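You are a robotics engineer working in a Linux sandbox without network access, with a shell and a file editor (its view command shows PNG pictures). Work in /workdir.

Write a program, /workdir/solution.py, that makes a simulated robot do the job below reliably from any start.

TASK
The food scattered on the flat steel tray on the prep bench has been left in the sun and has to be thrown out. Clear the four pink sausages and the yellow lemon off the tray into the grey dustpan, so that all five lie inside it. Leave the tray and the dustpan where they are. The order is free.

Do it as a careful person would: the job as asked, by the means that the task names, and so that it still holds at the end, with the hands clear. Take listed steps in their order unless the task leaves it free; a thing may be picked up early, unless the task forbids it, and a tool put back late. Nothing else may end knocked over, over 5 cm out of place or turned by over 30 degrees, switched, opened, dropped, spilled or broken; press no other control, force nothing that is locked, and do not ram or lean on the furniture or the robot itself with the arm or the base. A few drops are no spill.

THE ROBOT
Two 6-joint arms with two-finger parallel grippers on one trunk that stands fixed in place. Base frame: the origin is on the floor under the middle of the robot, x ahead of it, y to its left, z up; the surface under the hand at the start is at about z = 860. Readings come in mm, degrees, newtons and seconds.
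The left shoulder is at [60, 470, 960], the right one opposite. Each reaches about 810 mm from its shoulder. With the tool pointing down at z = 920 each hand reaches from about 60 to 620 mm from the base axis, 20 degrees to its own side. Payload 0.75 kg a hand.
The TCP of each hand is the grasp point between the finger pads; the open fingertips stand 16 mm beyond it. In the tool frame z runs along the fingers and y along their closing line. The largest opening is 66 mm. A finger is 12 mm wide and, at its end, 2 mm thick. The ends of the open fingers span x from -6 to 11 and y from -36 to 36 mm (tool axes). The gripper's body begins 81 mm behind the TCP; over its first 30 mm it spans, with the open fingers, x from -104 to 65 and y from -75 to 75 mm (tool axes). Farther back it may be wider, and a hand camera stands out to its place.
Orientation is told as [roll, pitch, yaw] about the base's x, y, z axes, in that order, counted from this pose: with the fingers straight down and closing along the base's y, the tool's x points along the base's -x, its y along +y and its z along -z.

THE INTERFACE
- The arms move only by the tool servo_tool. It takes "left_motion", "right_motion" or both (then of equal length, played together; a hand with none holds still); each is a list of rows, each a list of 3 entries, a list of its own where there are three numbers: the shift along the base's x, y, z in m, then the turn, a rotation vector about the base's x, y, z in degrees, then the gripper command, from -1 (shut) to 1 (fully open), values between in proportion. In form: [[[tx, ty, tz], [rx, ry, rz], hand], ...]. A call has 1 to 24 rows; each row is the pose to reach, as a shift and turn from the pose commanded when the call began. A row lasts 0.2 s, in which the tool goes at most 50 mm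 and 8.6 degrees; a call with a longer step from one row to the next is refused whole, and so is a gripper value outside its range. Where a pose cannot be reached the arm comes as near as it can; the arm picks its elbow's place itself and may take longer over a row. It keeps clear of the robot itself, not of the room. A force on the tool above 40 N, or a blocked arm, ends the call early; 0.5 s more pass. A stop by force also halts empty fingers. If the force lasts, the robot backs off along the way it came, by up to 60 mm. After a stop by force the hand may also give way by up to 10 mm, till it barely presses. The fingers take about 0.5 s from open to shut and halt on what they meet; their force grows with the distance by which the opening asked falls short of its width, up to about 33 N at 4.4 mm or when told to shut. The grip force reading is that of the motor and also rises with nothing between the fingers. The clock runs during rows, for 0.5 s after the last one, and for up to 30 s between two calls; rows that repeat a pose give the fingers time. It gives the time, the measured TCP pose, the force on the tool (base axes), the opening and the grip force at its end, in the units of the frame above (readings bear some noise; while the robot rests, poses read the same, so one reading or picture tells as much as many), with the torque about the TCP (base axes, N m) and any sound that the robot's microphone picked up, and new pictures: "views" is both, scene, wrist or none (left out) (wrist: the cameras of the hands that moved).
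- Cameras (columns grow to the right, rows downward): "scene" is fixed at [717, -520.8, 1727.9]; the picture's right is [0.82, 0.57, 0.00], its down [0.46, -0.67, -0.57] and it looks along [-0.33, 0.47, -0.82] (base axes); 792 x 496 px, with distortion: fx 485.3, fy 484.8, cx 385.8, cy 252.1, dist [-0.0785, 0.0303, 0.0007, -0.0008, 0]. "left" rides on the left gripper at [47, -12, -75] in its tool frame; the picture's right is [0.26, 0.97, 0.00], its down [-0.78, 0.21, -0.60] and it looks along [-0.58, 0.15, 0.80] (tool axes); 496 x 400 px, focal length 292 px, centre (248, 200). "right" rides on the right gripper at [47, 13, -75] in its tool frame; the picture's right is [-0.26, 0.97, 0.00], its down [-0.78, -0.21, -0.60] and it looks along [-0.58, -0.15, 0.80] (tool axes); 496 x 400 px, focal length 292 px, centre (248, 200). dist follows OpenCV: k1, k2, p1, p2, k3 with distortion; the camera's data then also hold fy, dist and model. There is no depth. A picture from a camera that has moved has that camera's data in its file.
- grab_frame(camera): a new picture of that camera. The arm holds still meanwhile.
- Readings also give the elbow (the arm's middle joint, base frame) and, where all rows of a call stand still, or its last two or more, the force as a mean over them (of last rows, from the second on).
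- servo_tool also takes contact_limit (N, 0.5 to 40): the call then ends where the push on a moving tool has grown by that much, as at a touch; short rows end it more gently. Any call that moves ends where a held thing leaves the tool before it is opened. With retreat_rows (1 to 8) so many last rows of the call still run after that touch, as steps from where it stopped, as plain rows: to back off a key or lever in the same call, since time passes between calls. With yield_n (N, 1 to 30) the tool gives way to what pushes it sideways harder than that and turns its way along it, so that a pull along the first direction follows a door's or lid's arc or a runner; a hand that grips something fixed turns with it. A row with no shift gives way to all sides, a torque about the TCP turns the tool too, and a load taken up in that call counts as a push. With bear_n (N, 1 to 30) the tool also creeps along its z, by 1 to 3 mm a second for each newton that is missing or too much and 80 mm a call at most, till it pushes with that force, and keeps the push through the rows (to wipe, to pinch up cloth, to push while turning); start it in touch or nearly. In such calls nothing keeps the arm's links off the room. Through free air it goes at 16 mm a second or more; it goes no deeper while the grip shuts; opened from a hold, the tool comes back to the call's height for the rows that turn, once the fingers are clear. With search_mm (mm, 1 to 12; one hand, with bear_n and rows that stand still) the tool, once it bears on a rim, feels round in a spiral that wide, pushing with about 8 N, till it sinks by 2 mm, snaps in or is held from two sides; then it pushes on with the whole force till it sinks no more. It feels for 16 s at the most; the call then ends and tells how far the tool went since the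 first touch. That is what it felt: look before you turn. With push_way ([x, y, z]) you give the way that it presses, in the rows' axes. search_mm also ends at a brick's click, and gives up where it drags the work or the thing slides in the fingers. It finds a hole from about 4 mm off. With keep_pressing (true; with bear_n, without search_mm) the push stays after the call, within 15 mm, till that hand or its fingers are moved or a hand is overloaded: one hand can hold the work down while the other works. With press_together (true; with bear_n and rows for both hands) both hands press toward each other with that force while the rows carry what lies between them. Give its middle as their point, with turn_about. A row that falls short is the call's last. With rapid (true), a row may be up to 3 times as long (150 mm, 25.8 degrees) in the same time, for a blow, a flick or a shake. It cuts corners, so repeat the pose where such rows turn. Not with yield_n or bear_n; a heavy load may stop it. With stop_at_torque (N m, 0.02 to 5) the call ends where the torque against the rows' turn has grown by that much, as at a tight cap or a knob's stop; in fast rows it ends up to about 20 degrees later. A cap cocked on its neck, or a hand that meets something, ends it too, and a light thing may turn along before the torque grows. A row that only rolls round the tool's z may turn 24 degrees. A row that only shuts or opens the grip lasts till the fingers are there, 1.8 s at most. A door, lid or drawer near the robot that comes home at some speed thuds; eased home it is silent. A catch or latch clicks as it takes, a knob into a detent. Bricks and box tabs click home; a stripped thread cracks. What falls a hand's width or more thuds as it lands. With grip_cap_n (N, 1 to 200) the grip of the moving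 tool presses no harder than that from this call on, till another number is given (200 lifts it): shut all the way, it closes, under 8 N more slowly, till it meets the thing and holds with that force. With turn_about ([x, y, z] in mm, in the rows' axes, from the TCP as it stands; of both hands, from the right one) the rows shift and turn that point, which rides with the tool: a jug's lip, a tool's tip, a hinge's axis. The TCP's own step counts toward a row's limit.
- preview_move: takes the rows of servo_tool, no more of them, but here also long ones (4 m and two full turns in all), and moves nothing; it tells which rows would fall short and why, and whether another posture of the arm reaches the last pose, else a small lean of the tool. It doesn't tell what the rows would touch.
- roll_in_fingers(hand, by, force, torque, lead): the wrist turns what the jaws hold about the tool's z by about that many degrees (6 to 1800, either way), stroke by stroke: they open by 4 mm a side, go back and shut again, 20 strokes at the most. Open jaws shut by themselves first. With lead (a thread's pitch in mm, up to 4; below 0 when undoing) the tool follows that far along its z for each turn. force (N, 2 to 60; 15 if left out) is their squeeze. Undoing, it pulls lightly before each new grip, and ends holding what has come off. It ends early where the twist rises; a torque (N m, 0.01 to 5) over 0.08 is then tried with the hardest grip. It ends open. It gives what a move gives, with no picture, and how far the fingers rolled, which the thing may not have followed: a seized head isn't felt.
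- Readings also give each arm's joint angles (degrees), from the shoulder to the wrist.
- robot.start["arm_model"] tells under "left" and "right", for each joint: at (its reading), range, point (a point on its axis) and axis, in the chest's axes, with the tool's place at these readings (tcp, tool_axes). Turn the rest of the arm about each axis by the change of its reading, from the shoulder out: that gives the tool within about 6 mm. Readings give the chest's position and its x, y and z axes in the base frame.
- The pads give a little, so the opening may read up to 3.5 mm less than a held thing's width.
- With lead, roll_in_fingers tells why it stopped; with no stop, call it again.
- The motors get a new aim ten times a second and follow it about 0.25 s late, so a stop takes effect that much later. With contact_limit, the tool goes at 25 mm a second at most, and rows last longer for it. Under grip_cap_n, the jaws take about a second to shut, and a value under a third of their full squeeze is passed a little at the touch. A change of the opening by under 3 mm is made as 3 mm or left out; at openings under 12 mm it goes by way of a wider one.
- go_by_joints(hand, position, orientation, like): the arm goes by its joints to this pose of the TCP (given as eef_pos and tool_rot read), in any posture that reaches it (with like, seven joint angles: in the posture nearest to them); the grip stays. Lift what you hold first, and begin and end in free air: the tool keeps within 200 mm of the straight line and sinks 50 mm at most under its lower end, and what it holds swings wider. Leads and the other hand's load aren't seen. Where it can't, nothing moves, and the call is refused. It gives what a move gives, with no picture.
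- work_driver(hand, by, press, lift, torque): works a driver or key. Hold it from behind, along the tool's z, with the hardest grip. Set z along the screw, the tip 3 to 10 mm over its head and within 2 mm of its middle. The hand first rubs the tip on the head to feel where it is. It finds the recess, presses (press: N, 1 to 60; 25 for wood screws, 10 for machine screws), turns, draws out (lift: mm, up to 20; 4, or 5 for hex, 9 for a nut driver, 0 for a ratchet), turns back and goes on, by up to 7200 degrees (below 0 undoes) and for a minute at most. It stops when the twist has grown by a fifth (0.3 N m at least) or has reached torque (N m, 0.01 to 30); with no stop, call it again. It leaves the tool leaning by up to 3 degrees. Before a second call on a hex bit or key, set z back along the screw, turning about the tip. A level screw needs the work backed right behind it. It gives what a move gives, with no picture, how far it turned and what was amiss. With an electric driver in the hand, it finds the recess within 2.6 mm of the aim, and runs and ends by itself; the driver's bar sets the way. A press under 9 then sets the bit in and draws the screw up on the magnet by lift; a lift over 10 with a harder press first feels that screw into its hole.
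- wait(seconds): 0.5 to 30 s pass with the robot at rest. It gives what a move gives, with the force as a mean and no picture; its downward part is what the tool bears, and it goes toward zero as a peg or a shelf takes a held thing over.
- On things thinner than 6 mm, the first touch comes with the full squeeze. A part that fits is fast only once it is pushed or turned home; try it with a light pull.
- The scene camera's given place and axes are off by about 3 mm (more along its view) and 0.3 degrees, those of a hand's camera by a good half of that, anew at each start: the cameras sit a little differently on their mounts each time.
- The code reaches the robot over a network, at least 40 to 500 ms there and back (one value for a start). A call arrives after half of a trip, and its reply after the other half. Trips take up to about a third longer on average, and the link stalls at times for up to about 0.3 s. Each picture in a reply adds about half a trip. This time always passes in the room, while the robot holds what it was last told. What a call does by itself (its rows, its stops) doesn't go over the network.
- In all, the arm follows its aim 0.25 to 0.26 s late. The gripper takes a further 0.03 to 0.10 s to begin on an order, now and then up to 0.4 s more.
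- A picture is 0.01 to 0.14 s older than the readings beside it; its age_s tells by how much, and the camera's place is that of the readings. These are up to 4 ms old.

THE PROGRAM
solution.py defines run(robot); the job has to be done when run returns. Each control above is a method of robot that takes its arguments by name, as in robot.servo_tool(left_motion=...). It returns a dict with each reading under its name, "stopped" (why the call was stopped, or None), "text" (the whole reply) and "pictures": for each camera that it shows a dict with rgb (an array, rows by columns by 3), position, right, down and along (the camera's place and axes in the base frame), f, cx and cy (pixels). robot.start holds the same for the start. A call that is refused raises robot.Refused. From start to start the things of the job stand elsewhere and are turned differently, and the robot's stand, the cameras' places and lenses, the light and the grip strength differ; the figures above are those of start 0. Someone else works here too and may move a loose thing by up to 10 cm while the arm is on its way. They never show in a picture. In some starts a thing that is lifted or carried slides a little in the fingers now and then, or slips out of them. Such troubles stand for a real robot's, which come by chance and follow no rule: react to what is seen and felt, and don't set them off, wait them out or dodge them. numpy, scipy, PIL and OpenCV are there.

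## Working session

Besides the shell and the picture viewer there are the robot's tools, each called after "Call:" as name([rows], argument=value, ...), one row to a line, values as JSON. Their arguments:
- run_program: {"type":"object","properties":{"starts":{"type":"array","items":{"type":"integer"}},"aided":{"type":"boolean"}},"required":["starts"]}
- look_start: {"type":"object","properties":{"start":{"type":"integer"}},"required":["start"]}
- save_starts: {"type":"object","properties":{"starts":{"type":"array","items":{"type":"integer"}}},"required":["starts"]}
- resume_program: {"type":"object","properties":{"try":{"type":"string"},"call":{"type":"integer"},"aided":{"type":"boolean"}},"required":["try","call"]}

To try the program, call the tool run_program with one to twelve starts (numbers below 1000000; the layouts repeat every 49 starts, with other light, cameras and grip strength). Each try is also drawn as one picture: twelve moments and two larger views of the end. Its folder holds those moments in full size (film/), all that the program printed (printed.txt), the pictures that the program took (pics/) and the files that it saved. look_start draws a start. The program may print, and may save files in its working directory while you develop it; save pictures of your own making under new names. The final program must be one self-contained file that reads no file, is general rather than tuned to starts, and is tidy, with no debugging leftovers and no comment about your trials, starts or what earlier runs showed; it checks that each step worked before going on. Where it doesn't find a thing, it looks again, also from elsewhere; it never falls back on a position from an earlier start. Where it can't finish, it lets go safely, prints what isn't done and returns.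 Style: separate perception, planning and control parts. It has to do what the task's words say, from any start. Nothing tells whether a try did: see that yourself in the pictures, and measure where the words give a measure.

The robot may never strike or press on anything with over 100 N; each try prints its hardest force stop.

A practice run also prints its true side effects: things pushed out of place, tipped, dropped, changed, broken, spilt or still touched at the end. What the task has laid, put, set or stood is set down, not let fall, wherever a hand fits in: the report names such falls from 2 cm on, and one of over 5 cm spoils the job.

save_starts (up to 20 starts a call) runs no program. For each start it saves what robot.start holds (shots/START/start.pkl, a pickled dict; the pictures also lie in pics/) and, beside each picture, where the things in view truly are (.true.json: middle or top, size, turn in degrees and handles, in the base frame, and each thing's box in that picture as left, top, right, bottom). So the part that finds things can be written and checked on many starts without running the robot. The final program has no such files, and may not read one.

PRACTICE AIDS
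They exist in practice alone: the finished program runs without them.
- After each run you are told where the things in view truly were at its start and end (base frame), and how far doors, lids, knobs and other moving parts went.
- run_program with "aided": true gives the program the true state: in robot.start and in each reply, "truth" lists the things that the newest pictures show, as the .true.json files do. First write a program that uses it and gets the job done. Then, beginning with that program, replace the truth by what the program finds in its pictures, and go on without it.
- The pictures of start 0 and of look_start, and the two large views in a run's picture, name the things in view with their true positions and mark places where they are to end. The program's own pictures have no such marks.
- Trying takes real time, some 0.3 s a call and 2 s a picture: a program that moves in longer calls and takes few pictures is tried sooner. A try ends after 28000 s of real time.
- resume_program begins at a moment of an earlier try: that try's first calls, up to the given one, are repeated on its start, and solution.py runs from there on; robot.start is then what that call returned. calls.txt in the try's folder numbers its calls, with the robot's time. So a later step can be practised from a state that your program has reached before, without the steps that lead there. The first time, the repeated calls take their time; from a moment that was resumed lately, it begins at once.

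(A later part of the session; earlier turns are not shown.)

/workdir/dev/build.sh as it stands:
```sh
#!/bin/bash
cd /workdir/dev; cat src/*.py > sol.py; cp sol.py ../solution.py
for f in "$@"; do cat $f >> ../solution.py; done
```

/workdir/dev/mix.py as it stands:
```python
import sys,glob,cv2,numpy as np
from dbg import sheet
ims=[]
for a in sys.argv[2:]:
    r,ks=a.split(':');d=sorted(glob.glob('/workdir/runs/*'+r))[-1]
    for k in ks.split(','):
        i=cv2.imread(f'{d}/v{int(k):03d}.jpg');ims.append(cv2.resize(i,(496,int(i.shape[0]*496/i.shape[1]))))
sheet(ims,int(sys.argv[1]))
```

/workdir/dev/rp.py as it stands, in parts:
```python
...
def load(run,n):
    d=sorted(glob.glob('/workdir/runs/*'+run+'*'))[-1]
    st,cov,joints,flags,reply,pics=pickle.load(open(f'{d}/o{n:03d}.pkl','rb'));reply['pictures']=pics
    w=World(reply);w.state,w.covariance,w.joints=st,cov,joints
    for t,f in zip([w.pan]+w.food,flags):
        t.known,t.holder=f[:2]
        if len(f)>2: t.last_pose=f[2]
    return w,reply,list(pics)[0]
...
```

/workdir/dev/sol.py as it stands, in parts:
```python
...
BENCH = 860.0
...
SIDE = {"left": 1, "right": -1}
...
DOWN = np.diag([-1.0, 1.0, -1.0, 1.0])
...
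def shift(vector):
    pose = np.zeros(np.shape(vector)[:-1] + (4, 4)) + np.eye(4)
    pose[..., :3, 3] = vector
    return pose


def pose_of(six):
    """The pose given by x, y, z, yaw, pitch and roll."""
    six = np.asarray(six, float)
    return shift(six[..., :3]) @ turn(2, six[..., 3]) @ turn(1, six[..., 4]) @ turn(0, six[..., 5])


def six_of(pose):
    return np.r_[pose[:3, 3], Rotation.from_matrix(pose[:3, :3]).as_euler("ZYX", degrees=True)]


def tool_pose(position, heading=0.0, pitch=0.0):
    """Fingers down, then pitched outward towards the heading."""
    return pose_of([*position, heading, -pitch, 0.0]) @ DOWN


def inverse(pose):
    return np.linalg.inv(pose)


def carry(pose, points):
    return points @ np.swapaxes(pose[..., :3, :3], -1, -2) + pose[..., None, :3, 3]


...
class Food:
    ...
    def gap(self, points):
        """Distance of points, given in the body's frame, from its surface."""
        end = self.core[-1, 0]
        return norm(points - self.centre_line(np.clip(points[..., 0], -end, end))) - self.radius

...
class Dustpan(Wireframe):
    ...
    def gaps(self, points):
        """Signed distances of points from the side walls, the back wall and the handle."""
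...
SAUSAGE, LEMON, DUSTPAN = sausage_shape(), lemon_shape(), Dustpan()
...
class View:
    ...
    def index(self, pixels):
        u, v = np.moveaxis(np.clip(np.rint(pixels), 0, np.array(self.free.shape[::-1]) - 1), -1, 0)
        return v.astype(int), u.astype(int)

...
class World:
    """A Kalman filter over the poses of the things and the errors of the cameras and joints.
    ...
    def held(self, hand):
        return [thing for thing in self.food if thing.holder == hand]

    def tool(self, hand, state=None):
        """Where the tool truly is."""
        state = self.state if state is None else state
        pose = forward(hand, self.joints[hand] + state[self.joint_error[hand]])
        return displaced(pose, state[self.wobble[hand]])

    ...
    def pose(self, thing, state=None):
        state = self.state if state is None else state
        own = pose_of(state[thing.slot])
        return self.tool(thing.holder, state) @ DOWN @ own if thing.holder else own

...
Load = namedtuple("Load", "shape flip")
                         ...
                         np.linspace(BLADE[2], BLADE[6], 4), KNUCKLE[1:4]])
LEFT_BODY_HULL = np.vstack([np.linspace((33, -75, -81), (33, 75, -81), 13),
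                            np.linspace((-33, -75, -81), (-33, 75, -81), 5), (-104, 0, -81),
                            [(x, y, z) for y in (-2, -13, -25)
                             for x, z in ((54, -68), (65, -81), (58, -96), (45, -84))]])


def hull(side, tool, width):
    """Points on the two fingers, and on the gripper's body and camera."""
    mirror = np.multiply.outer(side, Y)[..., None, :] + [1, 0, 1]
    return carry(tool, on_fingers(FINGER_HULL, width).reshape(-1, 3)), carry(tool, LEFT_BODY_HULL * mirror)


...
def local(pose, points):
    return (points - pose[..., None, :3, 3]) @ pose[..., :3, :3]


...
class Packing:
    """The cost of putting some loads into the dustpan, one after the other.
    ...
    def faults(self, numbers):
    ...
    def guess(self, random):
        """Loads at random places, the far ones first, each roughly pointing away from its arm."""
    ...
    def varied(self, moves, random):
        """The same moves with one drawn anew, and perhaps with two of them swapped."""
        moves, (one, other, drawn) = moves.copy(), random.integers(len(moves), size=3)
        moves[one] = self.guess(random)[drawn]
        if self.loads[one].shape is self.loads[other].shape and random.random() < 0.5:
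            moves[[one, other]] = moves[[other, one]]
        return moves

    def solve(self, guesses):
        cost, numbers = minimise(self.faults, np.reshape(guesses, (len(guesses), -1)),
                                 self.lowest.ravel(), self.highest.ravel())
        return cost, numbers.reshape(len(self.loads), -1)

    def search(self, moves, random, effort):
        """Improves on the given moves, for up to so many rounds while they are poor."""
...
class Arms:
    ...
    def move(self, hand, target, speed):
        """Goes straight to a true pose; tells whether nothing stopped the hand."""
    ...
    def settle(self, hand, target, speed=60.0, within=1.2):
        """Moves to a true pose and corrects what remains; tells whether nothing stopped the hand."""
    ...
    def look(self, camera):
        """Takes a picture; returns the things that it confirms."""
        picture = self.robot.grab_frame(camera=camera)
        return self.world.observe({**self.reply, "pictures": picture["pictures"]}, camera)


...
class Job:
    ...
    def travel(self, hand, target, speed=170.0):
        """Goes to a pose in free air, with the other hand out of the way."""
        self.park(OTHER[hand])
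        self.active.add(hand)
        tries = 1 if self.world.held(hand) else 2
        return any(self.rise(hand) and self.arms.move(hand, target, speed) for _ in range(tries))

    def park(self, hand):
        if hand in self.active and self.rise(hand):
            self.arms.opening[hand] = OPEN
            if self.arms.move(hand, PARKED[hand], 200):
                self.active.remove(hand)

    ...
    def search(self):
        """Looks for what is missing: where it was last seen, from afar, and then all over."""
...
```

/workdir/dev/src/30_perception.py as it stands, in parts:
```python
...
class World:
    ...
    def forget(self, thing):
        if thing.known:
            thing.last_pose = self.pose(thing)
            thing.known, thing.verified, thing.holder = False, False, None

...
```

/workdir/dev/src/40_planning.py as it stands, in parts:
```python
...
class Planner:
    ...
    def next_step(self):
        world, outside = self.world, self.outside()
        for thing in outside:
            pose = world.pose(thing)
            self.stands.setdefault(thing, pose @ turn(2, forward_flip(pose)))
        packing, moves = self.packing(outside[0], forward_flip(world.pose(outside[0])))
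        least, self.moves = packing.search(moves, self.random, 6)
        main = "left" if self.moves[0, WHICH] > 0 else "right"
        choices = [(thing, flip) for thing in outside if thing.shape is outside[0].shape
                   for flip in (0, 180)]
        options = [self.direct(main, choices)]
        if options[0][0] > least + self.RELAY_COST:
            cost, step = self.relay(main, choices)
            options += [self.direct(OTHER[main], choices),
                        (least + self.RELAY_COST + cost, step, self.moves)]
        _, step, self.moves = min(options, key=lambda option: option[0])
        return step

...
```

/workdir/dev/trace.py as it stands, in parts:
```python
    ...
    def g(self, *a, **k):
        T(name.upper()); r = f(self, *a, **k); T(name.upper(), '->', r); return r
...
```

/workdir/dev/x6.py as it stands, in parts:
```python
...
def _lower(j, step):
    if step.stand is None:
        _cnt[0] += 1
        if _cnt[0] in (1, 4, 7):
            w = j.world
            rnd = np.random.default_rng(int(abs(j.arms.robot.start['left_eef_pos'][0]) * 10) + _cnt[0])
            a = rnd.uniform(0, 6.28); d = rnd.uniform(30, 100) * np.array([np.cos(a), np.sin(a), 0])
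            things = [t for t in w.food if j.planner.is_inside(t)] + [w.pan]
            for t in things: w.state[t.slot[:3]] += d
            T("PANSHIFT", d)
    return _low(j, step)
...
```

```bash
cd /workdir/runs; for s in 51 64 68 73; do echo "== $s"; awk '/PANSHIFT/{on=1} /^STEP/{on=0} on && /PANSHIFT|look|->|stopped/' 020_start$s/trace.txt | grep -v "grip" | sed 's/\[[^]]*\] *$//; s/cpu=[0-9.]*//; s/t=[0-9]*//' | cut -c1-150 | paste -sd' ' | sed 's/PANSHIFT/\nPANSHIFT/g; s/  */ /g'; done;  grep -n -B22 -A10 "passed its limit" 020_start64/trace.txt | cut -c1-180; cd ../dev; python mv.py 020
```

```text
== 51

PANSHIFT look 11 right ..+.+. look 12 scene +.++.+ look 13 right +.+... SEE_PAN -> True AIM -> False look 14 right +.+... look 15 scene ++++.+ look 16 right +.+... SEE_PAN -> True AIM -> True look 17 right +.+... look 18 right +.+... LOWER -> True look 19 right +.+... 
PANSHIFT look 38 right .+.+.+ look 39 scene +.++++ look 40 right +.+..+ SEE_PAN -> True AIM -> False look 41 right +.+..+ look 42 scene +.+.++ look 43 right ..+.++ SEE_PAN -> True AIM -> True look 44 right +....+ look 45 right .....+ LOWER -> True look 46 right +.+.++ 
PANSHIFT look 63 right .+.... look 64 scene ++++++ look 65 right .+.+.+ SEE_PAN -> True AIM -> False look 66 right .+.+.+ look 67 scene ++++++ look 68 right ++.+.+ SEE_PAN -> True AIM -> True look 69 right ++.+.+ look 70 right ++++.+ LOWER -> True look 71 right ++++++ look 72 right ++++++ INSPECT -> True
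== 64

PANSHIFT look 12 right ..++.. look 13 scene ++++++ look 14 right +..+.. SEE_PAN -> True AIM -> False look 15 right +..+.. look 16 scene ++++++ look 17 right +..+.. SEE_PAN -> True AIM -> True look 18 right ...+.. look 19 right ...+.. LOWER -> True look 20 right +..+.. 
PANSHIFT look 37 right .+..++ look 38 scene ++++++ look 39 right +...+. SEE_PAN -> True AIM -> False look 40 right +...+. look 41 scene ++++++ look 42 right +.+.+. SEE_PAN -> True AIM -> True look 43 right ..+.+. look 44 right ...... LOWER -> True look 45 right +.+++. 
PANSHIFT look 62 right .+.... look 63 scene ++++XX look 64 right +++.XX SEE_PAN -> True AIM -> False look 65 right +++.XX look 66 scene +++++X look 67 right +++++X SEE_PAN -> True AIM -> True look 68 right ++.+++ look 69 right .+.+.+ LOWER -> True look 70 right ++++++ look 71 right ++++++ INSPECT -> True
== 68

PANSHIFT look 11 right ..+.+. look 12 scene ++++++ look 13 right +.+... SEE_PAN -> True AIM -> False look 14 right +.+... look 15 scene ++++++ look 16 right +.+... SEE_PAN -> True AIM -> True look 17 right +.+... look 18 right +.+... LOWER -> True look 19 right +.+... 
PANSHIFT look 36 left ...+.+ look 37 scene +.+.++ look 38 left +.+..+ SEE_PAN -> True AIM -> False look 39 left +.+..+ look 40 scene +.+.++ look 41 left +.+.++ SEE_PAN -> True AIM -> True look 42 left +.+.++ look 43 left ..+.++ LOWER -> True look 44 left +.+.++ 
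PANSHIFT look 61 right .+.... look 62 scene +++++. look 63 right ++++.X SEE_PAN -> True AIM -> False look 64 right ++++.X look 65 scene ++++++ look 66 right +++.++ SEE_PAN -> True AIM -> True look 67 right +++.++ look 68 right .++.+. LOWER -> True look 69 right ++++++ look 70 right ++++++ INSPECT -> True
== 73

PANSHIFT look 11 right .+.++. look 12 scene X+++++ look 13 right X..+.. look 14 scene ++++++ SEE_PAN -> True AIM -> False look 15 right +..++. look 16 scene ++++++ look 17 right +..+.. SEE_PAN -> True AIM -> True look 18 right +..+.. look 19 right +..+.. LOWER -> True look 20 right +..+.. 
PANSHIFT look 37 right .++..+ look 38 scene X+++++ look 39 right X.++.. look 40 scene ++++++ SEE_PAN -> True AIM -> False look 41 right +.+... look 42 scene ++++++ look 43 right +.+++. SEE_PAN -> True AIM -> True look 44 right +.+++. look 45 right ..+++. LOWER -> True look 46 right +.+++. 
PANSHIFT look 75 right .+.... look 76 scene ++++++ look 77 right ++.+.. SEE_PAN -> True AIM -> False look 78 right ++.++. look 79 scene +.++++ look 80 right ++..++ SEE_PAN -> True AIM -> True look 81 right ++..++ look 82 right ++..++ LOWER -> True look 83 right ++++++ look 84 right ++++++ INSPECT -> True
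154-     vs truth 0:3,-0,-0,-0 1:7,2,-1,-10 2:4,-0,-0,-0 3:3,0,0,-0 4:4,1,0,-0 5:4,0,0,-1
155-SEE_PAN -> True
156-   search n=4 side=-1 cost=22.0 worst=2.1 [  28.9   37.4    9.8   15.8  -31.6   14.  -119.8   -8.    28.8   -1. ]
157-  move r to [ 699.7 -126.1  973.9] err [-2.3  3.  -2.1  0.3  0.   0.3] F [-26.5 -18.1  -4.5] w 22.7 d 582 
158-AIM -> True
159-LOWER
160-  move r to [ 706.7 -121.8  931.6] err [-0.4 -1.5  1.4 -0.2 -0.6 -0.6] F [-16.6 -11.6   2.6] w 22.7 d 582 
161-  look 29 right t=161 cpu=0.2 +.+... [ 0.  0.  0. -0. -0.  0.]
162-     inhand [ 23.6  -3.1 -28.4  -8.5  34.9 -21.6]
163-     vs truth 0:3,-0,-0,-0 1:7,2,-1,-10 2:4,-0,1,0 3:3,0,0,-0 4:4,1,0,-0 5:4,0,0,-1
164-  move r to [ 709.6 -120.   909.7] err [ 0.  -0.3  7.5 -0.  -0.9  0.1] F [-22.8 -13.5   4.8] w 22.7 d 583 
165-  move r to [ 709.6 -120.   909.7] err [-0.4  0.7  6.7  0.2 -0.5  0.1] F [-21.  -13.6   5. ] w 22.7 d 583 
166-  move r to [ 709.6 -120.   909.7] err [-0.4  1.2  6.4  0.3 -0.5  0.1] F [-21.4 -13.    6.5] w 22.7 d 583 
167-  move r to [ 709.6 -120.   909.7] err [ 0.1  1.   6.1  0.7 -0.6 -0.2] F [-0.2  1.5 11.6] w 22.7 d 583 
168-  look 30 right t=166 cpu=0.2 +.+... [ 0.   0.   0.1 -0.  -0.   0. ]
169-     inhand [ 23.6  -2.9 -28.9  -8.2  34.9 -21.5]
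170-     vs truth 0:3,-0,-0,-0 1:7,2,-1,-10 2:4,0,1,1 3:3,-0,0,-0 4:4,1,0,-0 5:4,0,0,-1
171-  move r to [ 709.6 -120.   901.9] err [ 0.6  2.4 13.4 -0.4 -1.2  0.7] F [-21.3 -11.4  14.7] w 22.7 d 584 
172-  move r to [ 709.6 -120.   901.9] err [ 1.1  2.7 13.8 -0.6 -1.8  0.9] F [10.  11.7 23.9] w 22.7 d 583 
173-  move r to [ 709.6 -120.   901.9] err [ 0.9  2.6 13.8 -0.5 -1.7  0.9] F [10.9 12.  22.5] w 22.7 d 583 
174-  move r to [ 709.6 -120.   901.9] err [ 0.8  2.5 13.8 -0.4 -1.5  1. ] F [-6.1 -1.4 22.6] w 22.7 d 583 
175-LOWER -> True
176:  move r to [ 710.4 -117.4  896.9] err [ 2.9 -0.3 22.   0.3 -1.9 -0.6] F [13.  10.4  3.4] w 22.7 d 582 stopped in row 4 (right hand): the force on the tool passed its limit at 
177-  grip r 31.0 {} -> 30.7 0.0 
178-  move r to [ 705.6 -121.7  974.1] err [ 3.8  3.8 10.5  0.7 -0.8  0.2] F [-1.4 -1.4 -8.1] w 30.7 d 588 
179-VIEW [ 744.5 -129.6  906. ] deliver
180-  move r to [ 613.2 -160.5  997. ] err [ 1.7 -1.7  8.   0.9  1.1 -0. ] F [28.8 17.5  6.5] w 65.6 d 580 
181-  look 31 right t=179 cpu=0.2 +.++.. [-0.2 -0.5  0.5  0.2  0.  -0.1]
182-     vs truth 0:0,-2,-0,0 1:7,1,-1,-10 2:4,-3,-1,6 3:1,-1,0,-0 4:4,0,0,-0 5:4,-0,0,-1
183-   search n=3 side=None cost=11.1 worst=1.4 [  6.7  43.2  -7.6   2.2  32.6   9.8 -82.4   7.6 -12.6  -1. ]
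184-   search n=3 side=-1 cost=11.1 worst=1.4 [  6.7  43.2  -7.6   2.2  32.6   9.8 -82.4   7.6 -12.6  -1. ]
185-STEP right sausage 3 0 at [398.8  46.1 876.3   1.9  -0.1   0.2]  cpu=12
186-    [[  6.7  43.2  -7.6   2.2  32.6   9.8 -82.4   7.6 -12.6  -1. ]
020_start51 20-21:s(54,-17,0)
020_start64 23-24:l(6,-11,0) 30-31:d(3,0,0) 30-31:s*(6,12,-28) 44-45:s*(6,-5,-18)
020_start68 9-10:l(6,-11,0) 29-30:s*(2,-6,-21) 43-44:s*(0,-7,-12)
020_start73 9-10:s(1,3,1) 35-36:s(0,3,0) 47-48:s(64,22,0)
```

```bash
cd /workdir/dev; ./build.sh; python - <<'EOF'
from sol import *
import pickle
np.set_printoptions(precision=1,suppress=True,linewidth=200)
st,cov,joints,flags,reply,pics=pickle.load(open('/workdir/runs/020_start64/o030.pkl','rb'));reply['pictures']=pics
w=World(reply);w.state,w.covariance,w.joints=st,cov,joints
for t,f in zip([w.pan]+w.food,flags): t.known,t.holder,t.last_pose=f
T=w.tool('right');P=w.pose(w.pan);print(six_of(T@DOWN),six_of(P), joints['right'])
f,b=hull(-1,T,22.7)
for n,p in(('f',f),('b',b)):
    L=local(P,p);print(n,'minz',p[:,2].min(),[ (round(g.min(),1),local(T,p)[g.argmin()],L[g.argmin()]) for g in DUSTPAN.gaps(L)])
    for t in w.food: print('  ',t.shape.name,t.holder,t.shape.gap(local(w.pose(t),p)).min().round(1))
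for t in w.food: print(six_of(inverse(P)@w.pose(t)))
h=w.held('right')[0];print(local(P,carry(w.pose(h),h.shape.core)))
for t in reply['truth']: print(t['name'],t['centre'])
EOF
python mix.py 3 020_start64:27,28,29,30,31; ls ../runs/020_start64/film; grep -n "" ../runs/020_start64/calls.txt | sed -n 70,82p | cut -c1-150
```

```text
[ 709.7 -119.   915.8  -55.7  -21.3   51.4] [ 711.  -146.3  860.    86.9    0.     0. ] [ 33.   67.5  31.6 -26.9  29.4  92. ]
f minz 893.4065331369878 [(np.float64(42.3), array([ 31. , -41.4, -55. ]), array([ 8.9, 75.4, 46.3])), (np.float64(31.1), array([-19. , -16. , -31.4]), array([-5.8, 21. , 69.3])), (np.float64(36.2), array([-19. , -16. , -31.4]), array([-5.8, 21. , 69.3]))]
   lemon None 217.9
   sausage right -1.9
   sausage None 67.0
   sausage None 249.4
   sausage None 280.8
b minz 896.1671017377715 [(np.float64(10.6), array([ 33., -75., -81.]), array([-17.7, 107.1,  36.2])), (np.float64(10.8), array([ 33., -75., -81.]), array([-17.7, 107.1,  36.2])), (np.float64(51.4), array([-33. , -37.5, -81. ]), array([-43.8,  57.7,  87.5]))]
   lemon None 183.8
   sausage right 65.7
   sausage None 73.9
   sausage None 210.8
   sausage None 242.3
[106.1 317.3  31.1  87.3   1.9  -0. ]
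[  16.2  -31.1   45.6 -120.5    7.2   29.7]
[115.8  49.2  17.  -86.3  -0.3   0. ]
[175.9 322.3  16.3 -84.9  -0.1   0.2]
[230.7 319.9  16.2 -87.7   0.   -0.1]
[[ 38.8  12.2  50.2]
 [ 33.1  -3.6  50. ]
 [ 26.5 -18.6  49. ]
 [ 18.7 -32.9  47.3]
 [ 10.  -46.5  44.9]
 [  0.2 -59.4  41.8]
 [-10.6 -71.6  38. ]]
lemon [396.0, -25.0, 892.0]
dustpan [708.0, -146.0, 892.0]
sausage [665.0, -28.0, 877.0]
sausage [739.0, -132.0, 905.0]
sausage [395.0, 46.0, 876.0]
sausage [400.0, 101.0, 876.0]
left heat glove [980.0, -217.0, 870.0]
potato [420.0, 280.0, 886.0]
right heat glove [955.0, 78.0, 870.0]
steel tray [400.0, -19.0, 870.0]
serving spoon [380.0, 700.0, 871.0]
small enamel baking dish [675.0, 325.0, 890.0]
dial [890.0, 290.0, 908.0]
00_0s.png
01_43s.png
02_67s.png
03_81s.png
04_98s.png
05_140s.png
06_179s.png
07_215s.png
08_239s.png
09_270s.png
10_303s.png
11_342s.png
70:70 158.0 s grab_frame
71:71 159.6 s servo_tool
72:72 161.2 s servo_tool
73:73 161.2 s grab_frame
74:74 162.6 s servo_tool
75:75 163.6 s servo_tool
76:76 164.6 s servo_tool
77:77 165.6 s servo_tool
78:78 165.7 s grab_frame
79:79 167.2 s servo_tool
80:80 168.3 s servo_tool
81:81 169.5 s servo_tool
82:82 170.7 s servo_tool
```

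View /workdir/dev/m0.png

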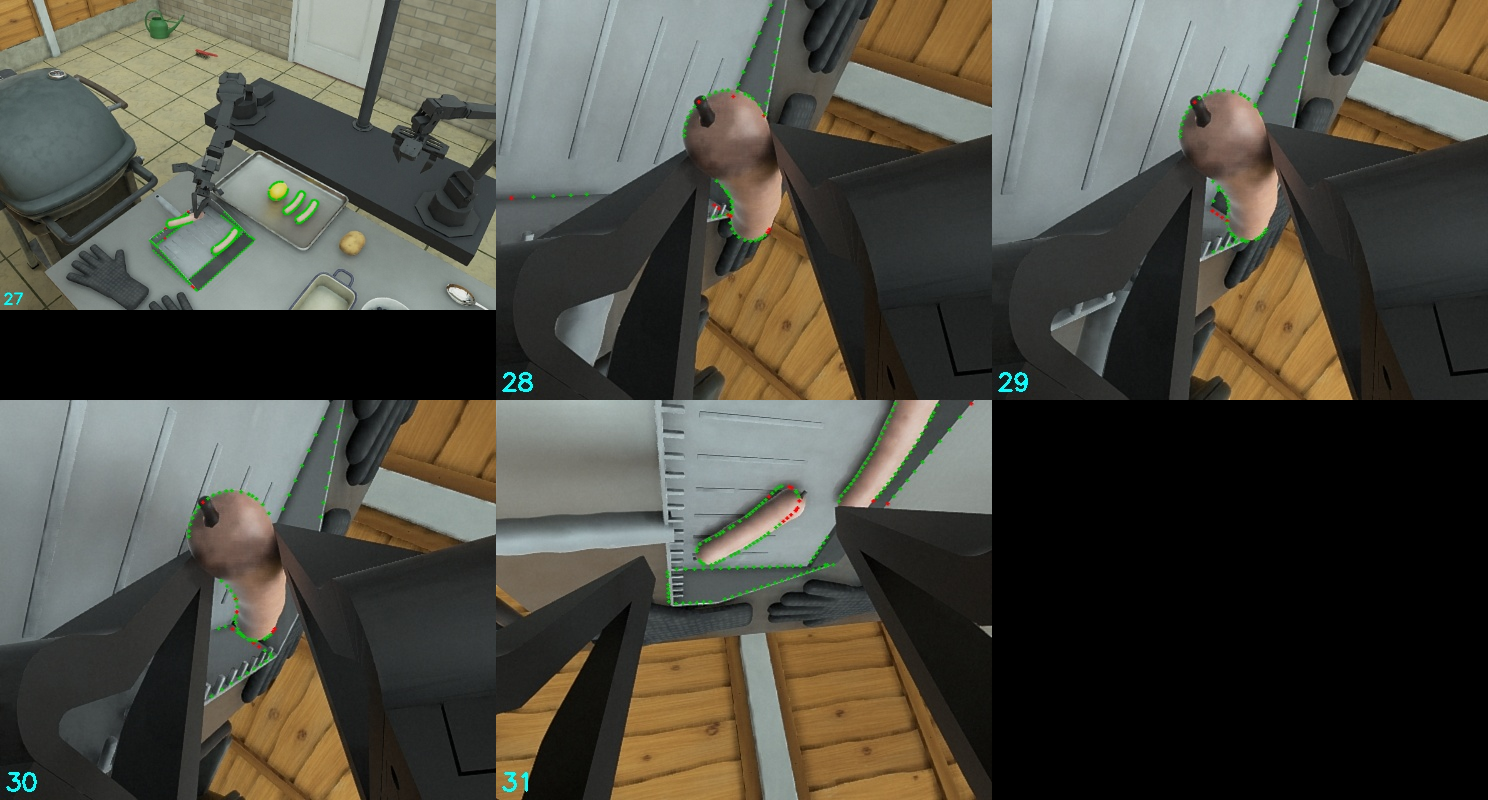

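```bash
cd /workdir/dev; cat > hb.py <<'EOF'
"""gap of the crossbar's rear to the pan, versus height error, over all stored looks while something is held"""
from sol import *
import pickle,glob,sys
np.set_printoptions(precision=1,suppress=True,linewidth=200)
rear=np.array([(x,y,z) for x in(-33,33) for y in(-75,75) for z in np.arange(-81,-112,-5)],float)
for f in sorted(sum([glob.glob(f'/workdir/runs/{r}*/o*.pkl') for r in sys.argv[1:]],[])):
    st,cov,joints,flags,reply,pics=pickle.load(open(f,'rb'))
    hs=[x[1] for x in flags if x[1]]
    if not hs: continue
    w=World(reply);w.state,w.covariance,w.joints=st,cov,joints
    T=w.tool(hs[0]);P=w.pose(w.pan);L=local(P,carry(T,rear));g=np.min(DUSTPAN.gaps(L),0)
    b=np.min(DUSTPAN.gaps(local(P,hull(SIDE[hs[0]],T,23)[1])))
    if g.min()<12: print(f[14:],round(g.min(),1),rear[g.argmin()],L[g.argmin()],'old hull',round(b,1),reply[hs[0]+'_contact_force'])
EOF
python hb.py 014 015 018 019 020; cat rp.py | head -30
```

```text
014_start1/o013.pkl 9.0 [ 33. -75. -86.] [-21.2 112.6  55.4] old hull 9.5 [-26.3, -21.0, -0.2]
014_start1/o014.pkl -2.0 [ 33. -75. -96.] [-23.3 119.7  41.4] old hull 8.9 [4.2, 3.2, 3.8]
014_start1/o045.pkl 3.3 [  33.  -75. -111.] [ -8.7 114.4  47. ] old hull 15.4 [3.3, 4.4, 4.6]
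014_start15/o014.pkl 2.0 [  33.  -75. -111.] [-18.6 118.6  50. ] old hull 11.0 [4.4, 4.5, 5.2]
015_start69/o022.pkl -0.0 [  33.   75. -106.] [-30.1 -84.7  48. ] old hull 7.8 [2.2, -3.2, 4.7]
020_start64/o019.pkl 8.6 [ 33. -75. -81.] [ 18.1 131.3  34.4] old hull 8.6 [-20.6, -21.0, 1.2]
020_start64/o029.pkl 9.0 [ 33. -75. -81.] [-22.2 110.4  54.3] old hull 9.0 [-16.6, -11.6, 2.6]
020_start64/o030.pkl -0.8 [ 33. -75. -96.] [-22.1 118.5  44.9] old hull 10.6 [-0.2, 1.5, 11.6]
from sol import *; import pickle,glob,sys
from dbg import draw,sheet
np.set_printoptions(precision=1,suppress=True,linewidth=200)
def load(run,n):
    d=sorted(glob.glob('/workdir/runs/*'+run+'*'))[-1]
    st,cov,joints,flags,reply,pics=pickle.load(open(f'{d}/o{n:03d}.pkl','rb'));reply['pictures']=pics
    w=World(reply);w.state,w.covariance,w.joints=st,cov,joints
    for t,f in zip([w.pan]+w.food,flags):
        t.known,t.holder=f[:2]
        if len(f)>2: t.last_pose=f[2]
    return w,reply,list(pics)[0]
if __name__=='__main__':
    ims=[]
    for n in map(int,sys.argv[3:]):
        w,reply,cam=load(sys.argv[1],n);out=w.observe(reply,cam);v=View(reply,cam)
        if cam!='scene': v.mask_fingers(shift(w.state[w.mount_error[cam]])@v.mount)
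        f=w.fit(v,w.state);A=[w.pan]+w.food
        print(n,cam,''.join('+' if t in out else ('.' if t.known else 'X') for t in A),{A.index(t):f'{f.matched[t]:.0f}/{f.seen[t]}' for t in f.seen})
        im=draw(w,reply,cam);cv2.putText(im,str(n),(5,im.shape[0]-10),0,0.8,(255,255,0),2);ims.append(im)
    sheet(ims,int(sys.argv[2]))
```

```bash
cd /workdir/dev; cp sol.py sol_old.py; python - <<'EOF'
p='src/40_planning.py'; s=open(p).read()
old=s[s.index('LEFT_BODY_HULL = '):s.index('def hull(')]
new='''LEFT_BODY_HULL = np.vstack([np.linspace((33, -75, -81), (33, 75, -81), 13),
                            np.linspace((-33, -75, -81), (-33, 75, -81), 5), (-104, 0, -81),
                            [(33, y, z) for y in (-75, -45, 45, 75) for z in (-91, -101, -111)],
                            [(x, y, z) for y in (-2, -13, -25)
                             for x, z in ((54, -68), (65, -81), (58, -96), (45, -84))]])


'''
open(p,'w').write(s.replace(old,new))
EOF
./build.sh; cat > pk.py <<'EOF'
import os;os.environ['OMP_NUM_THREADS']='1'
import sys,importlib,json,numpy as np,time
from multiprocessing import Pool
np.set_printoptions(precision=1,suppress=True,linewidth=200)
def f(a):
    mod,(x,y,yaw)=a;S=importlib.import_module(mod)
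    pan=S.pose_of([x,y,860,yaw,0,0]);pk=S.Packing(pan,[],[S.Load(S.SAUSAGE,0)]*4+[S.Load(S.LEMON,0)]);r=np.random.default_rng(0)
    t=time.time();c,m=pk.search(pk.guess(r),r,6);return mod,(x,y,yaw),round(c,1),round(pk.faults(m.ravel()).max(),1),round(time.time()-t),m[:,5]
P=[(709,-145,87),(678,96,-88),(675,-107,85),(700,10,93),(705,160,-93)]
with Pool(2) as p:
    for r in p.imap(f,[(m,q) for q in P for m in sys.argv[1:]]): print(*r,flush=True)
EOF
python pk.py sol_old sol
```

```text
sol_old (709, -145, 87) 26.6 1.6 20 [ 9.7 14.  14.   7.   6. ]
sol (709, -145, 87) 20.2 1.8 22 [ 5.8  7.8 13.  14.   5.5]
sol_old (678, 96, -88) 31.2 2.5 20 [ 3.7 13.7 14.   2.   5.9]
sol (678, 96, -88) 30.8 2.2 23 [13.7 10.1 14.   5.8  6. ]
sol_old (675, -107, 85) 16.9 1.4 18 [12.5 13.2 14.   3.4  5.2]
sol (675, -107, 85) 31.7 2.9 23 [14.   3.2  7.4 14.   6. ]
sol_old (700, 10, 93) 8.5 1.0 8 [6.9 4.3 2.  4.5 1.6]
sol (700, 10, 93) 8.5 1.0 9 [6.9 4.3 2.  4.5 1.6]
sol_old (705, 160, -93) 9.6 1.2 10 [ 2.   6.1 12.4 11.5  3.2]
sol (705, 160, -93) 9.5 1.1 11 [11.2  7.9  2.   6.4  4.6]
```

```bash
cd /workdir/dev; cat > pk2.py <<'EOF'
import os;os.environ['OMP_NUM_THREADS']='1'
from sol import *;import time
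from multiprocessing import Pool
def f(a):
    (x,y,yaw),seed=a
    pan=pose_of([x,y,860,yaw,0,0]);pk=Packing(pan,[],[Load(SAUSAGE,0)]*4+[Load(LEMON,0)]);r=np.random.default_rng(seed)
    t=time.time();cost,moves=pk.solve([pk.guess(r)]);out=[]
    for done in range(18):
        fresh=[pk.guess(r) for _ in range(48 if done%3==0 else 0)]
        cost,moves=pk.solve([moves,*fresh,*(pk.varied(moves,r) for _ in range(30))]);out.append(round(cost))
    return a,out,round(time.time()-t),moves[:,9]
P=[(709,-145,87),(678,96,-88),(675,-107,85)]
with Pool(2) as p:
    for r in p.imap(f,[(q,s) for q in P for s in range(4)]): print(*r,flush=True)
EOF
python pk2.py
```

```text
((709, -145, 87), 0) [71, 55, 54, 49, 21, 20, 20, 20, 20, 20, 20, 20, 20, 20, 20, 20, 20, 20] 67 [-1. -1. -1. -1. -1.]
((709, -145, 87), 1) [49, 43, 42, 20, 20, 20, 20, 20, 20, 20, 20, 20, 20, 20, 20, 20, 20, 20] 67 [-1. -1. -1. -1. -1.]
((709, -145, 87), 2) [66, 20, 20, 20, 20, 20, 20, 20, 20, 20, 20, 20, 20, 20, 20, 20, 20, 20] 65 [-1. -1. -1. -1. -1.]
((709, -145, 87), 3) [62, 40, 30, 21, 20, 20, 20, 20, 20, 20, 20, 20, 20, 20, 20, 20, 20, 20] 65 [-1. -1. -1. -1. -1.]
((678, 96, -88), 0) [50, 50, 47, 35, 32, 31, 31, 30, 30, 30, 30, 30, 30, 30, 30, 30, 30, 29] 64 [-1. -1.  1. -1.  1.]
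((678, 96, -88), 1) [61, 36, 34, 32, 32, 30, 29, 29, 27, 27, 27, 27, 27, 27, 27, 27, 27, 27] 66 [-1.  1.  1.  1. -1.]
((678, 96, -88), 2) [50, 50, 45, 39, 39, 39, 39, 34, 34, 31, 30, 30, 30, 30, 29, 27, 27, 27] 63 [ 1. -1.  1. -1.  1.]
((678, 96, -88), 3) [51, 39, 37, 36, 36, 36, 34, 34, 34, 31, 31, 31, 31, 31, 31, 31, 31, 29] 63 [ 1.  1. -1.  1.  1.]
((675, -107, 85), 0) [52, 41, 41, 36, 36, 32, 32, 30, 30, 30, 30, 30, 30, 30, 30, 26, 26, 26] 65 [-1. -1. -1. -1. -1.]
((675, -107, 85), 1) [28, 14, 14, 14, 13, 13, 13, 13, 13, 13, 13, 13, 13, 13, 13, 13, 13, 13] 64 [-1. -1.  1. -1. -1.]
((675, -107, 85), 2) [38, 38, 32, 18, 16, 15, 14, 14, 14, 14, 13, 13, 13, 13, 13, 13, 13, 13] 64 [-1. -1.  1. -1. -1.]
((675, -107, 85), 3) [61, 44, 27, 26, 26, 25, 25, 25, 24, 24, 23, 23, 23, 23, 23, 23, 23, 23] 64 [-1. -1.  1. -1. -1.]
```

```bash
cd /workdir/dev; sed -i 's/packing.search(moves, self.random, 6)/packing.search(moves, self.random, 9)/' src/40_planning.py
cat > x8.py <<'EOF'

# ---- fault injection: the outer sausages are first pushed against their neighbours
_sv = Job.survey
def _survey(j):
    _sv(j); w = j.world
    S = sorted([t for t in w.food if t.shape is SAUSAGE], key=lambda t: w.pose(t)[1, 3])
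    far = int(abs(j.arms.robot.start['left_eef_pos'][0]) * 10) % 2
    for t, n, s in ((S[0], S[1], 1), (S[3], S[2], -1)):
        p, q = w.pose(t)[:3, 3], w.pose(n)[:3, 3]; h = "right" if s > 0 else "left"
        a = tool_pose([p[0], p[1] - s * 30, BENCH + 24]); j.arms.opening[h] = 0
        j.travel(h, shift(70 * Z) @ a); j.arms.look(h); j.arms.settle(h, shift(25 * Z) @ a); j.arms.settle(h, a)
        b = tool_pose([p[0], q[1] - s * (36 - (30 if far and s > 0 else 4)), BENCH + 24])
        j.arms.settle(h, b, 25); j.arms.move(h, shift([0, -s * 8, 70]) @ b, 60); j.park(h)
    for t in w.food: w.forget(t); t.last_pose = None
    T("PUSHED"); _sv(j)
Job.survey = _survey
EOF
./build.sh trace.py x8.py
```

```text
(no output)
```

Call:
run_program(starts=[52,72,74,76], aided=true)

```text
start 52: the program ran to its end; ended at 412 s after 229 calls; force stops 1, the hardest at 40 N; side effects: none; picture: runs/021_start52/film.png
truly, at the start (base frame, mm): lemon middle [340.0, 35.0, 892.0], turned 0.0 degrees; dustpan middle [640.0, -69.0, 892.0], turned 89.0 degrees; sausage middle [350.0, -90.0, 876.0], turned 2.0 degrees; sausage middle [360.0, -30.0, 876.0], turned -2.0 degrees; sausage middle [345.0, 95.0, 876.0], turned 2.0 degrees; sausage middle [350.0, 150.0, 876.0], turned 0.0 degrees; potato middle [370.0, 330.0, 886.0], turned 0.0 degrees; steel tray middle [350.0, 30.0, 870.0], turned -90.0 degrees; small enamel baking dish middle [625.0, 375.0, 890.0], turned 0.0 degrees
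truly, at the end (base frame, mm): lemon middle [568.0, 9.0, 892.0], turned 59.0 degrees; dustpan middle [640.0, -69.0, 892.0], turned 89.0 degrees; sausage middle [661.0, -14.0, 876.0], turned -41.0 degrees; sausage middle [668.0, 33.0, 877.0], turned 172.0 degrees; sausage middle [639.0, -46.0, 876.0], turned -34.0 degrees; sausage middle [585.0, -59.0, 876.0], turned -24.0 degrees; potato middle [370.0, 330.0, 886.0], turned 0.0 degrees; steel tray middle [351.0, 30.0, 870.0], turned -90.0 degrees; igniter button middle [500.0, -550.0, 812.0], slid to -0.0 (shut 0.0, open 6.0)
truly, parts that move: middle bench drawer slides from 0 (shut) to 360 (open) mm: 0 at the start, 0 to 0 on the way, 0 at the end; dial turns from 0 (shut) to 355 (open) degrees: 0 at the start, 0 to 0 on the way, 0 at the end; igniter button slides from 0 (shut) to 6 (open) mm: -0 at the start, -0 to -0 on the way, -0 at the end
The four sausages and the lemon lie in the dustpan.

start 72: the program ran to its end; ended at 503 s after 297 calls; force stops 1, the hardest at 40 N; side effects: sausage broken; picture: runs/021_start72/film.png
truly, at the start (base frame, mm): lemon middle [340.0, 35.0, 892.0], turned 0.0 degrees; dustpan middle [633.0, 9.0, 892.0], turned 88.0 degrees; sausage middle [350.0, -90.0, 876.0], turned 2.0 degrees; sausage middle [360.0, -30.0, 876.0], turned -2.0 degrees; sausage middle [345.0, 95.0, 876.0], turned 2.0 degrees; sausage middle [350.0, 150.0, 876.0], turned 0.0 degrees; steel tray middle [350.0, 30.0, 870.0], turned -90.0 degrees; potato middle [370.0, 330.0, 886.0], turned 0.0 degrees
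truly, at the end (base frame, mm): lemon middle [673.0, 70.0, 892.0], turned -38.0 degrees; dustpan middle [633.0, 9.0, 892.0], turned 88.0 degrees; sausage middle [683.0, 118.0, 879.0], turned 1.0 degrees; sausage middle [574.0, 92.0, 876.0], turned 147.0 degrees; sausage middle [669.0, 18.0, 874.0], turned 158.0 degrees; sausage middle [589.0, 25.0, 876.0], turned -28.0 degrees; potato middle [370.0, 330.0, 886.0], turned 0.0 degrees; steel tray middle [350.0, 26.0, 870.0], turned -90.0 degrees; small enamel baking dish middle [625.0, 375.0, 890.0], turned 0.0 degrees; igniter button middle [500.0, -550.0, 812.0], slid to -0.0 (shut 0.0, open 6.0)
truly, parts that move: igniter button slides from 0 (shut) to 6 (open) mm: -0 at the start, -0 to -0 on the way, -0 at the end; dial turns from 0 (shut) to 355 (open) degrees: 0 at the start, 0 to 0 on the way, 0 at the end
The four sausages and the lemon lie in the dustpan.

start 74: the program ran to its end; ended at 436 s after 235 calls; force stops 0; side effects: none; picture: runs/021_start74/film.png
truly, at the start (base frame, mm): lemon middle [340.0, 35.0, 892.0], turned 0.0 degrees; dustpan middle [662.0, 95.0, 892.0], turned -97.0 degrees; sausage middle [350.0, -90.0, 876.0], turned 2.0 degrees; sausage middle [360.0, -30.0, 876.0], turned -2.0 degrees; sausage middle [345.0, 95.0, 876.0], turned 2.0 degrees; sausage middle [350.0, 150.0, 876.0], turned 0.0 degrees; steel tray middle [350.0, 30.0, 870.0], turned -90.0 degrees; potato middle [370.0, 330.0, 886.0], turned 0.0 degrees; small enamel baking dish middle [625.0, 375.0, 890.0], turned 0.0 degrees
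truly, at the end (base frame, mm): lemon middle [608.0, 87.0, 892.0], turned -66.0 degrees; dustpan middle [662.0, 95.0, 892.0], turned -97.0 degrees; sausage middle [642.0, 28.0, 876.0], turned 10.0 degrees; sausage middle [561.0, 42.0, 876.0], turned -92.0 degrees; sausage middle [696.0, 62.0, 876.0], turned 154.0 degrees; sausage middle [675.0, -4.0, 877.0], turned 7.0 degrees; potato middle [370.0, 330.0, 886.0], turned 0.0 degrees; steel tray middle [350.0, 30.0, 870.0], turned -90.0 degrees; berry bowl middle [570.0, 535.0, 894.0], turned -90.0 degrees; small enamel baking dish middle [625.0, 375.0, 890.0], turned 0.0 degrees; serving spoon middle [330.0, 750.0, 871.0], turned -90.0 degrees
truly, parts that move: dial turns from 0 (shut) to 355 (open) degrees: 0 at the start, 0 to 0 on the way, 0 at the end
The four sausages and the lemon lie in the dustpan.

start 76: the program ran to its end; ended at 358 s after 227 calls; force stops 0; side effects: none; picture: runs/021_start76/film.png
truly, at the start (base frame, mm): lemon middle [340.0, 35.0, 892.0], turned 0.0 degrees; dustpan middle [669.0, 25.0, 892.0], turned 95.0 degrees; sausage middle [350.0, -90.0, 876.0], turned 2.0 degrees; sausage middle [360.0, -30.0, 876.0], turned -2.0 degrees; sausage middle [345.0, 95.0, 876.0], turned 2.0 degrees; sausage middle [350.0, 150.0, 876.0], turned 0.0 degrees; potato middle [370.0, 330.0, 886.0], turned 0.0 degrees; steel tray middle [350.0, 30.0, 870.0], turned -90.0 degrees; small enamel baking dish middle [625.0, 375.0, 890.0], turned 0.0 degrees
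truly, at the end (base frame, mm): lemon middle [590.0, 112.0, 892.0], turned -10.0 degrees; dustpan middle [670.0, 30.0, 892.0], turned 94.0 degrees; sausage middle [696.0, 63.0, 876.0], turned -25.0 degrees; sausage middle [689.0, 109.0, 876.0], turned 147.0 degrees; sausage middle [655.0, 42.0, 876.0], turned -25.0 degrees; sausage middle [614.0, 18.0, 876.0], turned -9.0 degrees; potato middle [370.0, 330.0, 886.0], turned 0.0 degrees; steel tray middle [352.0, 25.0, 870.0], turned -90.0 degrees; small enamel baking dish middle [625.0, 375.0, 890.0], turned 0.0 degrees
truly, parts that move: dial turns from 0 (shut) to 355 (open) degrees: 0 at the start, 0 to 0 on the way, 0 at the end
The four sausages and the lemon lie in the dustpan.
```

```bash
cd /workdir/runs; for s in 52 72 74 76; do echo "== $s"; sed -n '/PUSHED/,$p' 021_start$s/trace.txt | awk '/^STEP/{print} /^APPROACH$/{on=1} /^APPROACH ->/{on=0; print} on && /move/{ if ($0 ~ /stopped/ || 1) last=$0; n=split($0,a,/err \[|\] F \[|\] w/); split(a[2],e," "); split(a[3],f," "); if (e[3]>5 && f[3]>10 || $0 ~ /stopped/) print substr($0,1,130)} /grip_cap/{print}' | cut -c1-140; done; grep -n "stopped" 021_*/trace.txt | cut -c1-170
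```

```text
== 52
STEP left sausage 1 0 at [351.  -27.4 876.6  -6.5  -0.1   0.1]  cpu=27
APPROACH -> True
  grip l 0 {'grip_cap_n': 12.0} -> 22.8 9.4 
STEP right sausage 2 180 at [377.5  -2.8 875.5 -12.   -0.2  -0.4] relay to [351.  -27.4 875.9 173.5   0.    0. ] cpu=17
  move r to [387.4  -0.2 907.2] err [-0.3 -0.4  1.5 -0.3  0.2  0.1] F [ 1.4  1.9 -0.5] w 41.9 d 594 stopped in row 3 (right hand):
APPROACH -> False
STEP right sausage 2 180 at [379.   -2.  875.7 -11.8  -0.3  -0.4] relay to [351.  -27.4 875.9 173.5   0.    0. ] cpu=17
APPROACH -> True
  grip r 0 {'grip_cap_n': 12.0} -> 22.6 8.9 
STEP left sausage 2 180 at [349.3 -26.8 876.1 172.7   0.   -0. ]  cpu=9
APPROACH -> True
  grip l 0 {'grip_cap_n': 12.0} -> 22.9 9.7 
STEP left sausage 4 0 at [347.9 105.6 875.7  -0.7  -0.2  -0.1]  cpu=12
APPROACH -> True
  grip l 0 {'grip_cap_n': 12.0} -> 23.1 9.7 
STEP left sausage 3 0 at [351.2  69.8 876.1   0.6  -0.1   0.3]  cpu=7
APPROACH -> True
  grip l 0 {'grip_cap_n': 12.0} -> 23.3 9.7 
STEP right lemon 0 180 at [343.6  19.8 891.  174.3   0.2  -0. ]  cpu=0
APPROACH -> True
  grip r 0 {'grip_cap_n': 12.0} -> 52.9 9.7 
== 72
STEP left sausage 3 0 at [346.8 110.6 876.2  -0.6  -0.   -0. ]  cpu=22
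  move l to [329.9 113.4 886.8] err [-1.7 -5.3 16.9 -1.9 -1.3 -0.7] F [-8.2  1.8 23.5] w 41.2 d 407 
  move l to [329.9 113.4 886.8] err [-0.9 -5.2 15.1 -2.1 -0.9 -0.7] F [-12.1   5.6  28.4] w 41.6 d 406 
  move l to [329.9 113.4 886.8] err [-0.6 -4.8 13.5 -1.8 -0.9 -0.7] F [-12.8   8.1  33.3] w 42.0 d 407 
  move l to [329.9 113.4 886.8] err [-0.1 -5.5 14.6 -1.7 -1.4 -0.4] F [-1.4  1.9  2.1] w 41.6 d 408 stopped in row 3 (left hand): 
APPROACH -> False
STEP right sausage 1 0 at [349.1 -21.  877.1  -6.6   0.3   0. ]  cpu=18
APPROACH -> True
  grip r 0 {'grip_cap_n': 12.0} -> 22.8 9.4 
STEP left sausage 1 0 at [449.5  18.9 875.9  -5.   -0.   -0. ]  cpu=6
APPROACH -> False
STEP left sausage 1 0 at [422.2  24.4 876.2 -11.1  -0.2  -0.1]  cpu=1
APPROACH -> True
  grip l 0 {'grip_cap_n': 12.0} -> 22.8 9.7 
STEP left sausage 3 0 at [345.9 109.6 876.7  -0.7   0.2  -0.1]  cpu=11
APPROACH -> True
  grip l 0 {'grip_cap_n': 12.0} -> 23.2 10.0 
STEP left sausage 2 180 at [357.5  76.1 875.2   5.2   0.    0.1] relay to [346.8 110.6 875.9 179.4   0.    0. ] cpu=9
APPROACH -> True
  grip l 0 {'grip_cap_n': 12.0} -> 23.2 10.2 
STEP left sausage 2 180 at [ 343.2  111.4  875.9 -179.9   -0.1    0. ]  cpu=1
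APPROACH -> True
  grip l 0 {'grip_cap_n': 12.0} -> 23.2 9.3 
STEP left sausage 2 180 at [ 327.5  125.5  875.9 -170.    -0.     0. ]  cpu=1
APPROACH -> True
  grip l 0 {'grip_cap_n': 12.0} -> 23.2 9.9 
STEP left sausage 4 180 at [376.2  -5.9 877.4  -2.8   0.1   0.1] relay to [346.8 110.6 875.9 179.4   0.    0. ] cpu=5
APPROACH -> True
  grip l 0 {'grip_cap_n': 12.0} -> 22.8 10.3 
STEP left sausage 4 180 at [ 346.7  109.1  876.3 -179.9    0.1    0. ]  cpu=0
APPROACH -> True
  grip l 0 {'grip_cap_n': 12.0} -> 23.2 10.1 
STEP left lemon 0 0 at [342.2  45.  892.7  -1.5  -6.1  -0. ]  cpu=0
APPROACH -> True
  grip l 0 {'grip_cap_n': 12.0} -> 52.0 9.9 
== 74
STEP right sausage 1 0 at [356.5 104.8 876.5  -0.7  -0.2   0. ]  cpu=27
APPROACH -> True
  grip r 0 {'grip_cap_n': 12.0} -> 23.0 9.9 
STEP left sausage 4 180 at [356.8  70.3 876.4  12.8   0.3  -0.1] relay to [356.5 104.8 875.9 179.3   0.    0. ] cpu=17
APPROACH -> True
  grip l 0 {'grip_cap_n': 12.0} -> 22.4 9.3 
STEP left sausage 4 180 at [354.9 103.7 876.1 180.   -0.    0. ]  cpu=11
APPROACH -> True
  grip l 0 {'grip_cap_n': 12.0} -> 22.6 9.8 
STEP right sausage 3 0 at [357.  -51.3 875.5  -6.4  -0.4  -0.1]  cpu=11
APPROACH -> True
  grip r 0 {'grip_cap_n': 12.0} -> 22.6 9.6 
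STEP right sausage 2 180 at [385.3 -25.9 875.2 -15.1   0.4  -0. ] relay to [356.7 -51.  875.9 173.3   0.    0. ] cpu=9
APPROACH -> True
  grip r 0 {'grip_cap_n': 12.0} -> 23.2 9.4 
STEP right sausage 2 180 at [357.8 -53.2 875.9 171.6  -0.1  -0. ]  cpu=7
APPROACH -> True
  grip r 0 {'grip_cap_n': 12.0} -> 22.6 9.0 
STEP left lemon 0 0 at [354.1  21.1 890.4  -5.   -2.4   0. ]  cpu=3
APPROACH -> True
  grip l 0 {'grip_cap_n': 12.0} -> 52.4 10.0 
== 76
STEP left sausage 3 0 at [355.1 100.3 874.2  -0.8  -0.2  -0.2]  cpu=22
APPROACH -> True
  grip l 0 {'grip_cap_n': 12.0} -> 23.7 9.6 
STEP left sausage 2 0 at [355.8 -51.  876.2  -7.3  -0.    0.1]  cpu=12
APPROACH -> True
  grip l 0 {'grip_cap_n': 12.0} -> 23.7 9.3 
STEP right sausage 4 180 at [383.9 -30.  876.4 -17.8   0.   -0.1] relay to [356.4 -51.8 875.9 172.3   0.    0. ] cpu=8
APPROACH -> True
  grip r 0 {'grip_cap_n': 12.0} -> 23.3 9.7 
STEP left sausage 4 180 at [356.3 -51.3 876.  171.7  -0.   -0. ]  cpu=0
APPROACH -> True
  grip l 0 {'grip_cap_n': 12.0} -> 23.3 9.3 
STEP left sausage 1 0 at [355.5  59.8 875.5   0.4  -0.1  -0.1]  cpu=5
APPROACH -> True
  grip l 0 {'grip_cap_n': 12.0} -> 24.1 9.7 
STEP left lemon 0 0 at [353.3  15.5 890.3  -7.2  -2.2   0. ]  cpu=0
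APPROACH -> True
  grip l 0 {'grip_cap_n': 12.0} -> 52.5 9.4 
021_start52/trace.txt:140:  move r to [387.4  -0.2 907.2] err [-0.3 -0.4  1.5 -0.3  0.2  0.1] F [ 1.4  1.9 -0.5] w 41.9 d 594 stopped in row 3 (right hand): the force on 
021_start72/trace.txt:77:  move l to [329.9 113.4 886.8] err [-0.1 -5.5 14.6 -1.7 -1.4 -0.4] F [-1.4  1.9  2.1] w 41.6 d 408 stopped in row 3 (left hand): the force on th
021_start72/trace.txt:115:  move r to [541.9  20.1 962.3] err [-44.6  -7.9  -2.   -5.    2.6   1.4] F [-3.8 -6.7 -2. ] w 0.0 d 563 stopped in row 9 (right hand): the held
021_start72/trace.txt:363:  move l to [322.6 109.1 959.9] err [ 0.6 -0.4 -0.3 -0.1  0.2  0.1] F [ 2.1 -0.7  0.6] w 6.4 d 394 stopped in row 6 (left hand): the held thing 
```

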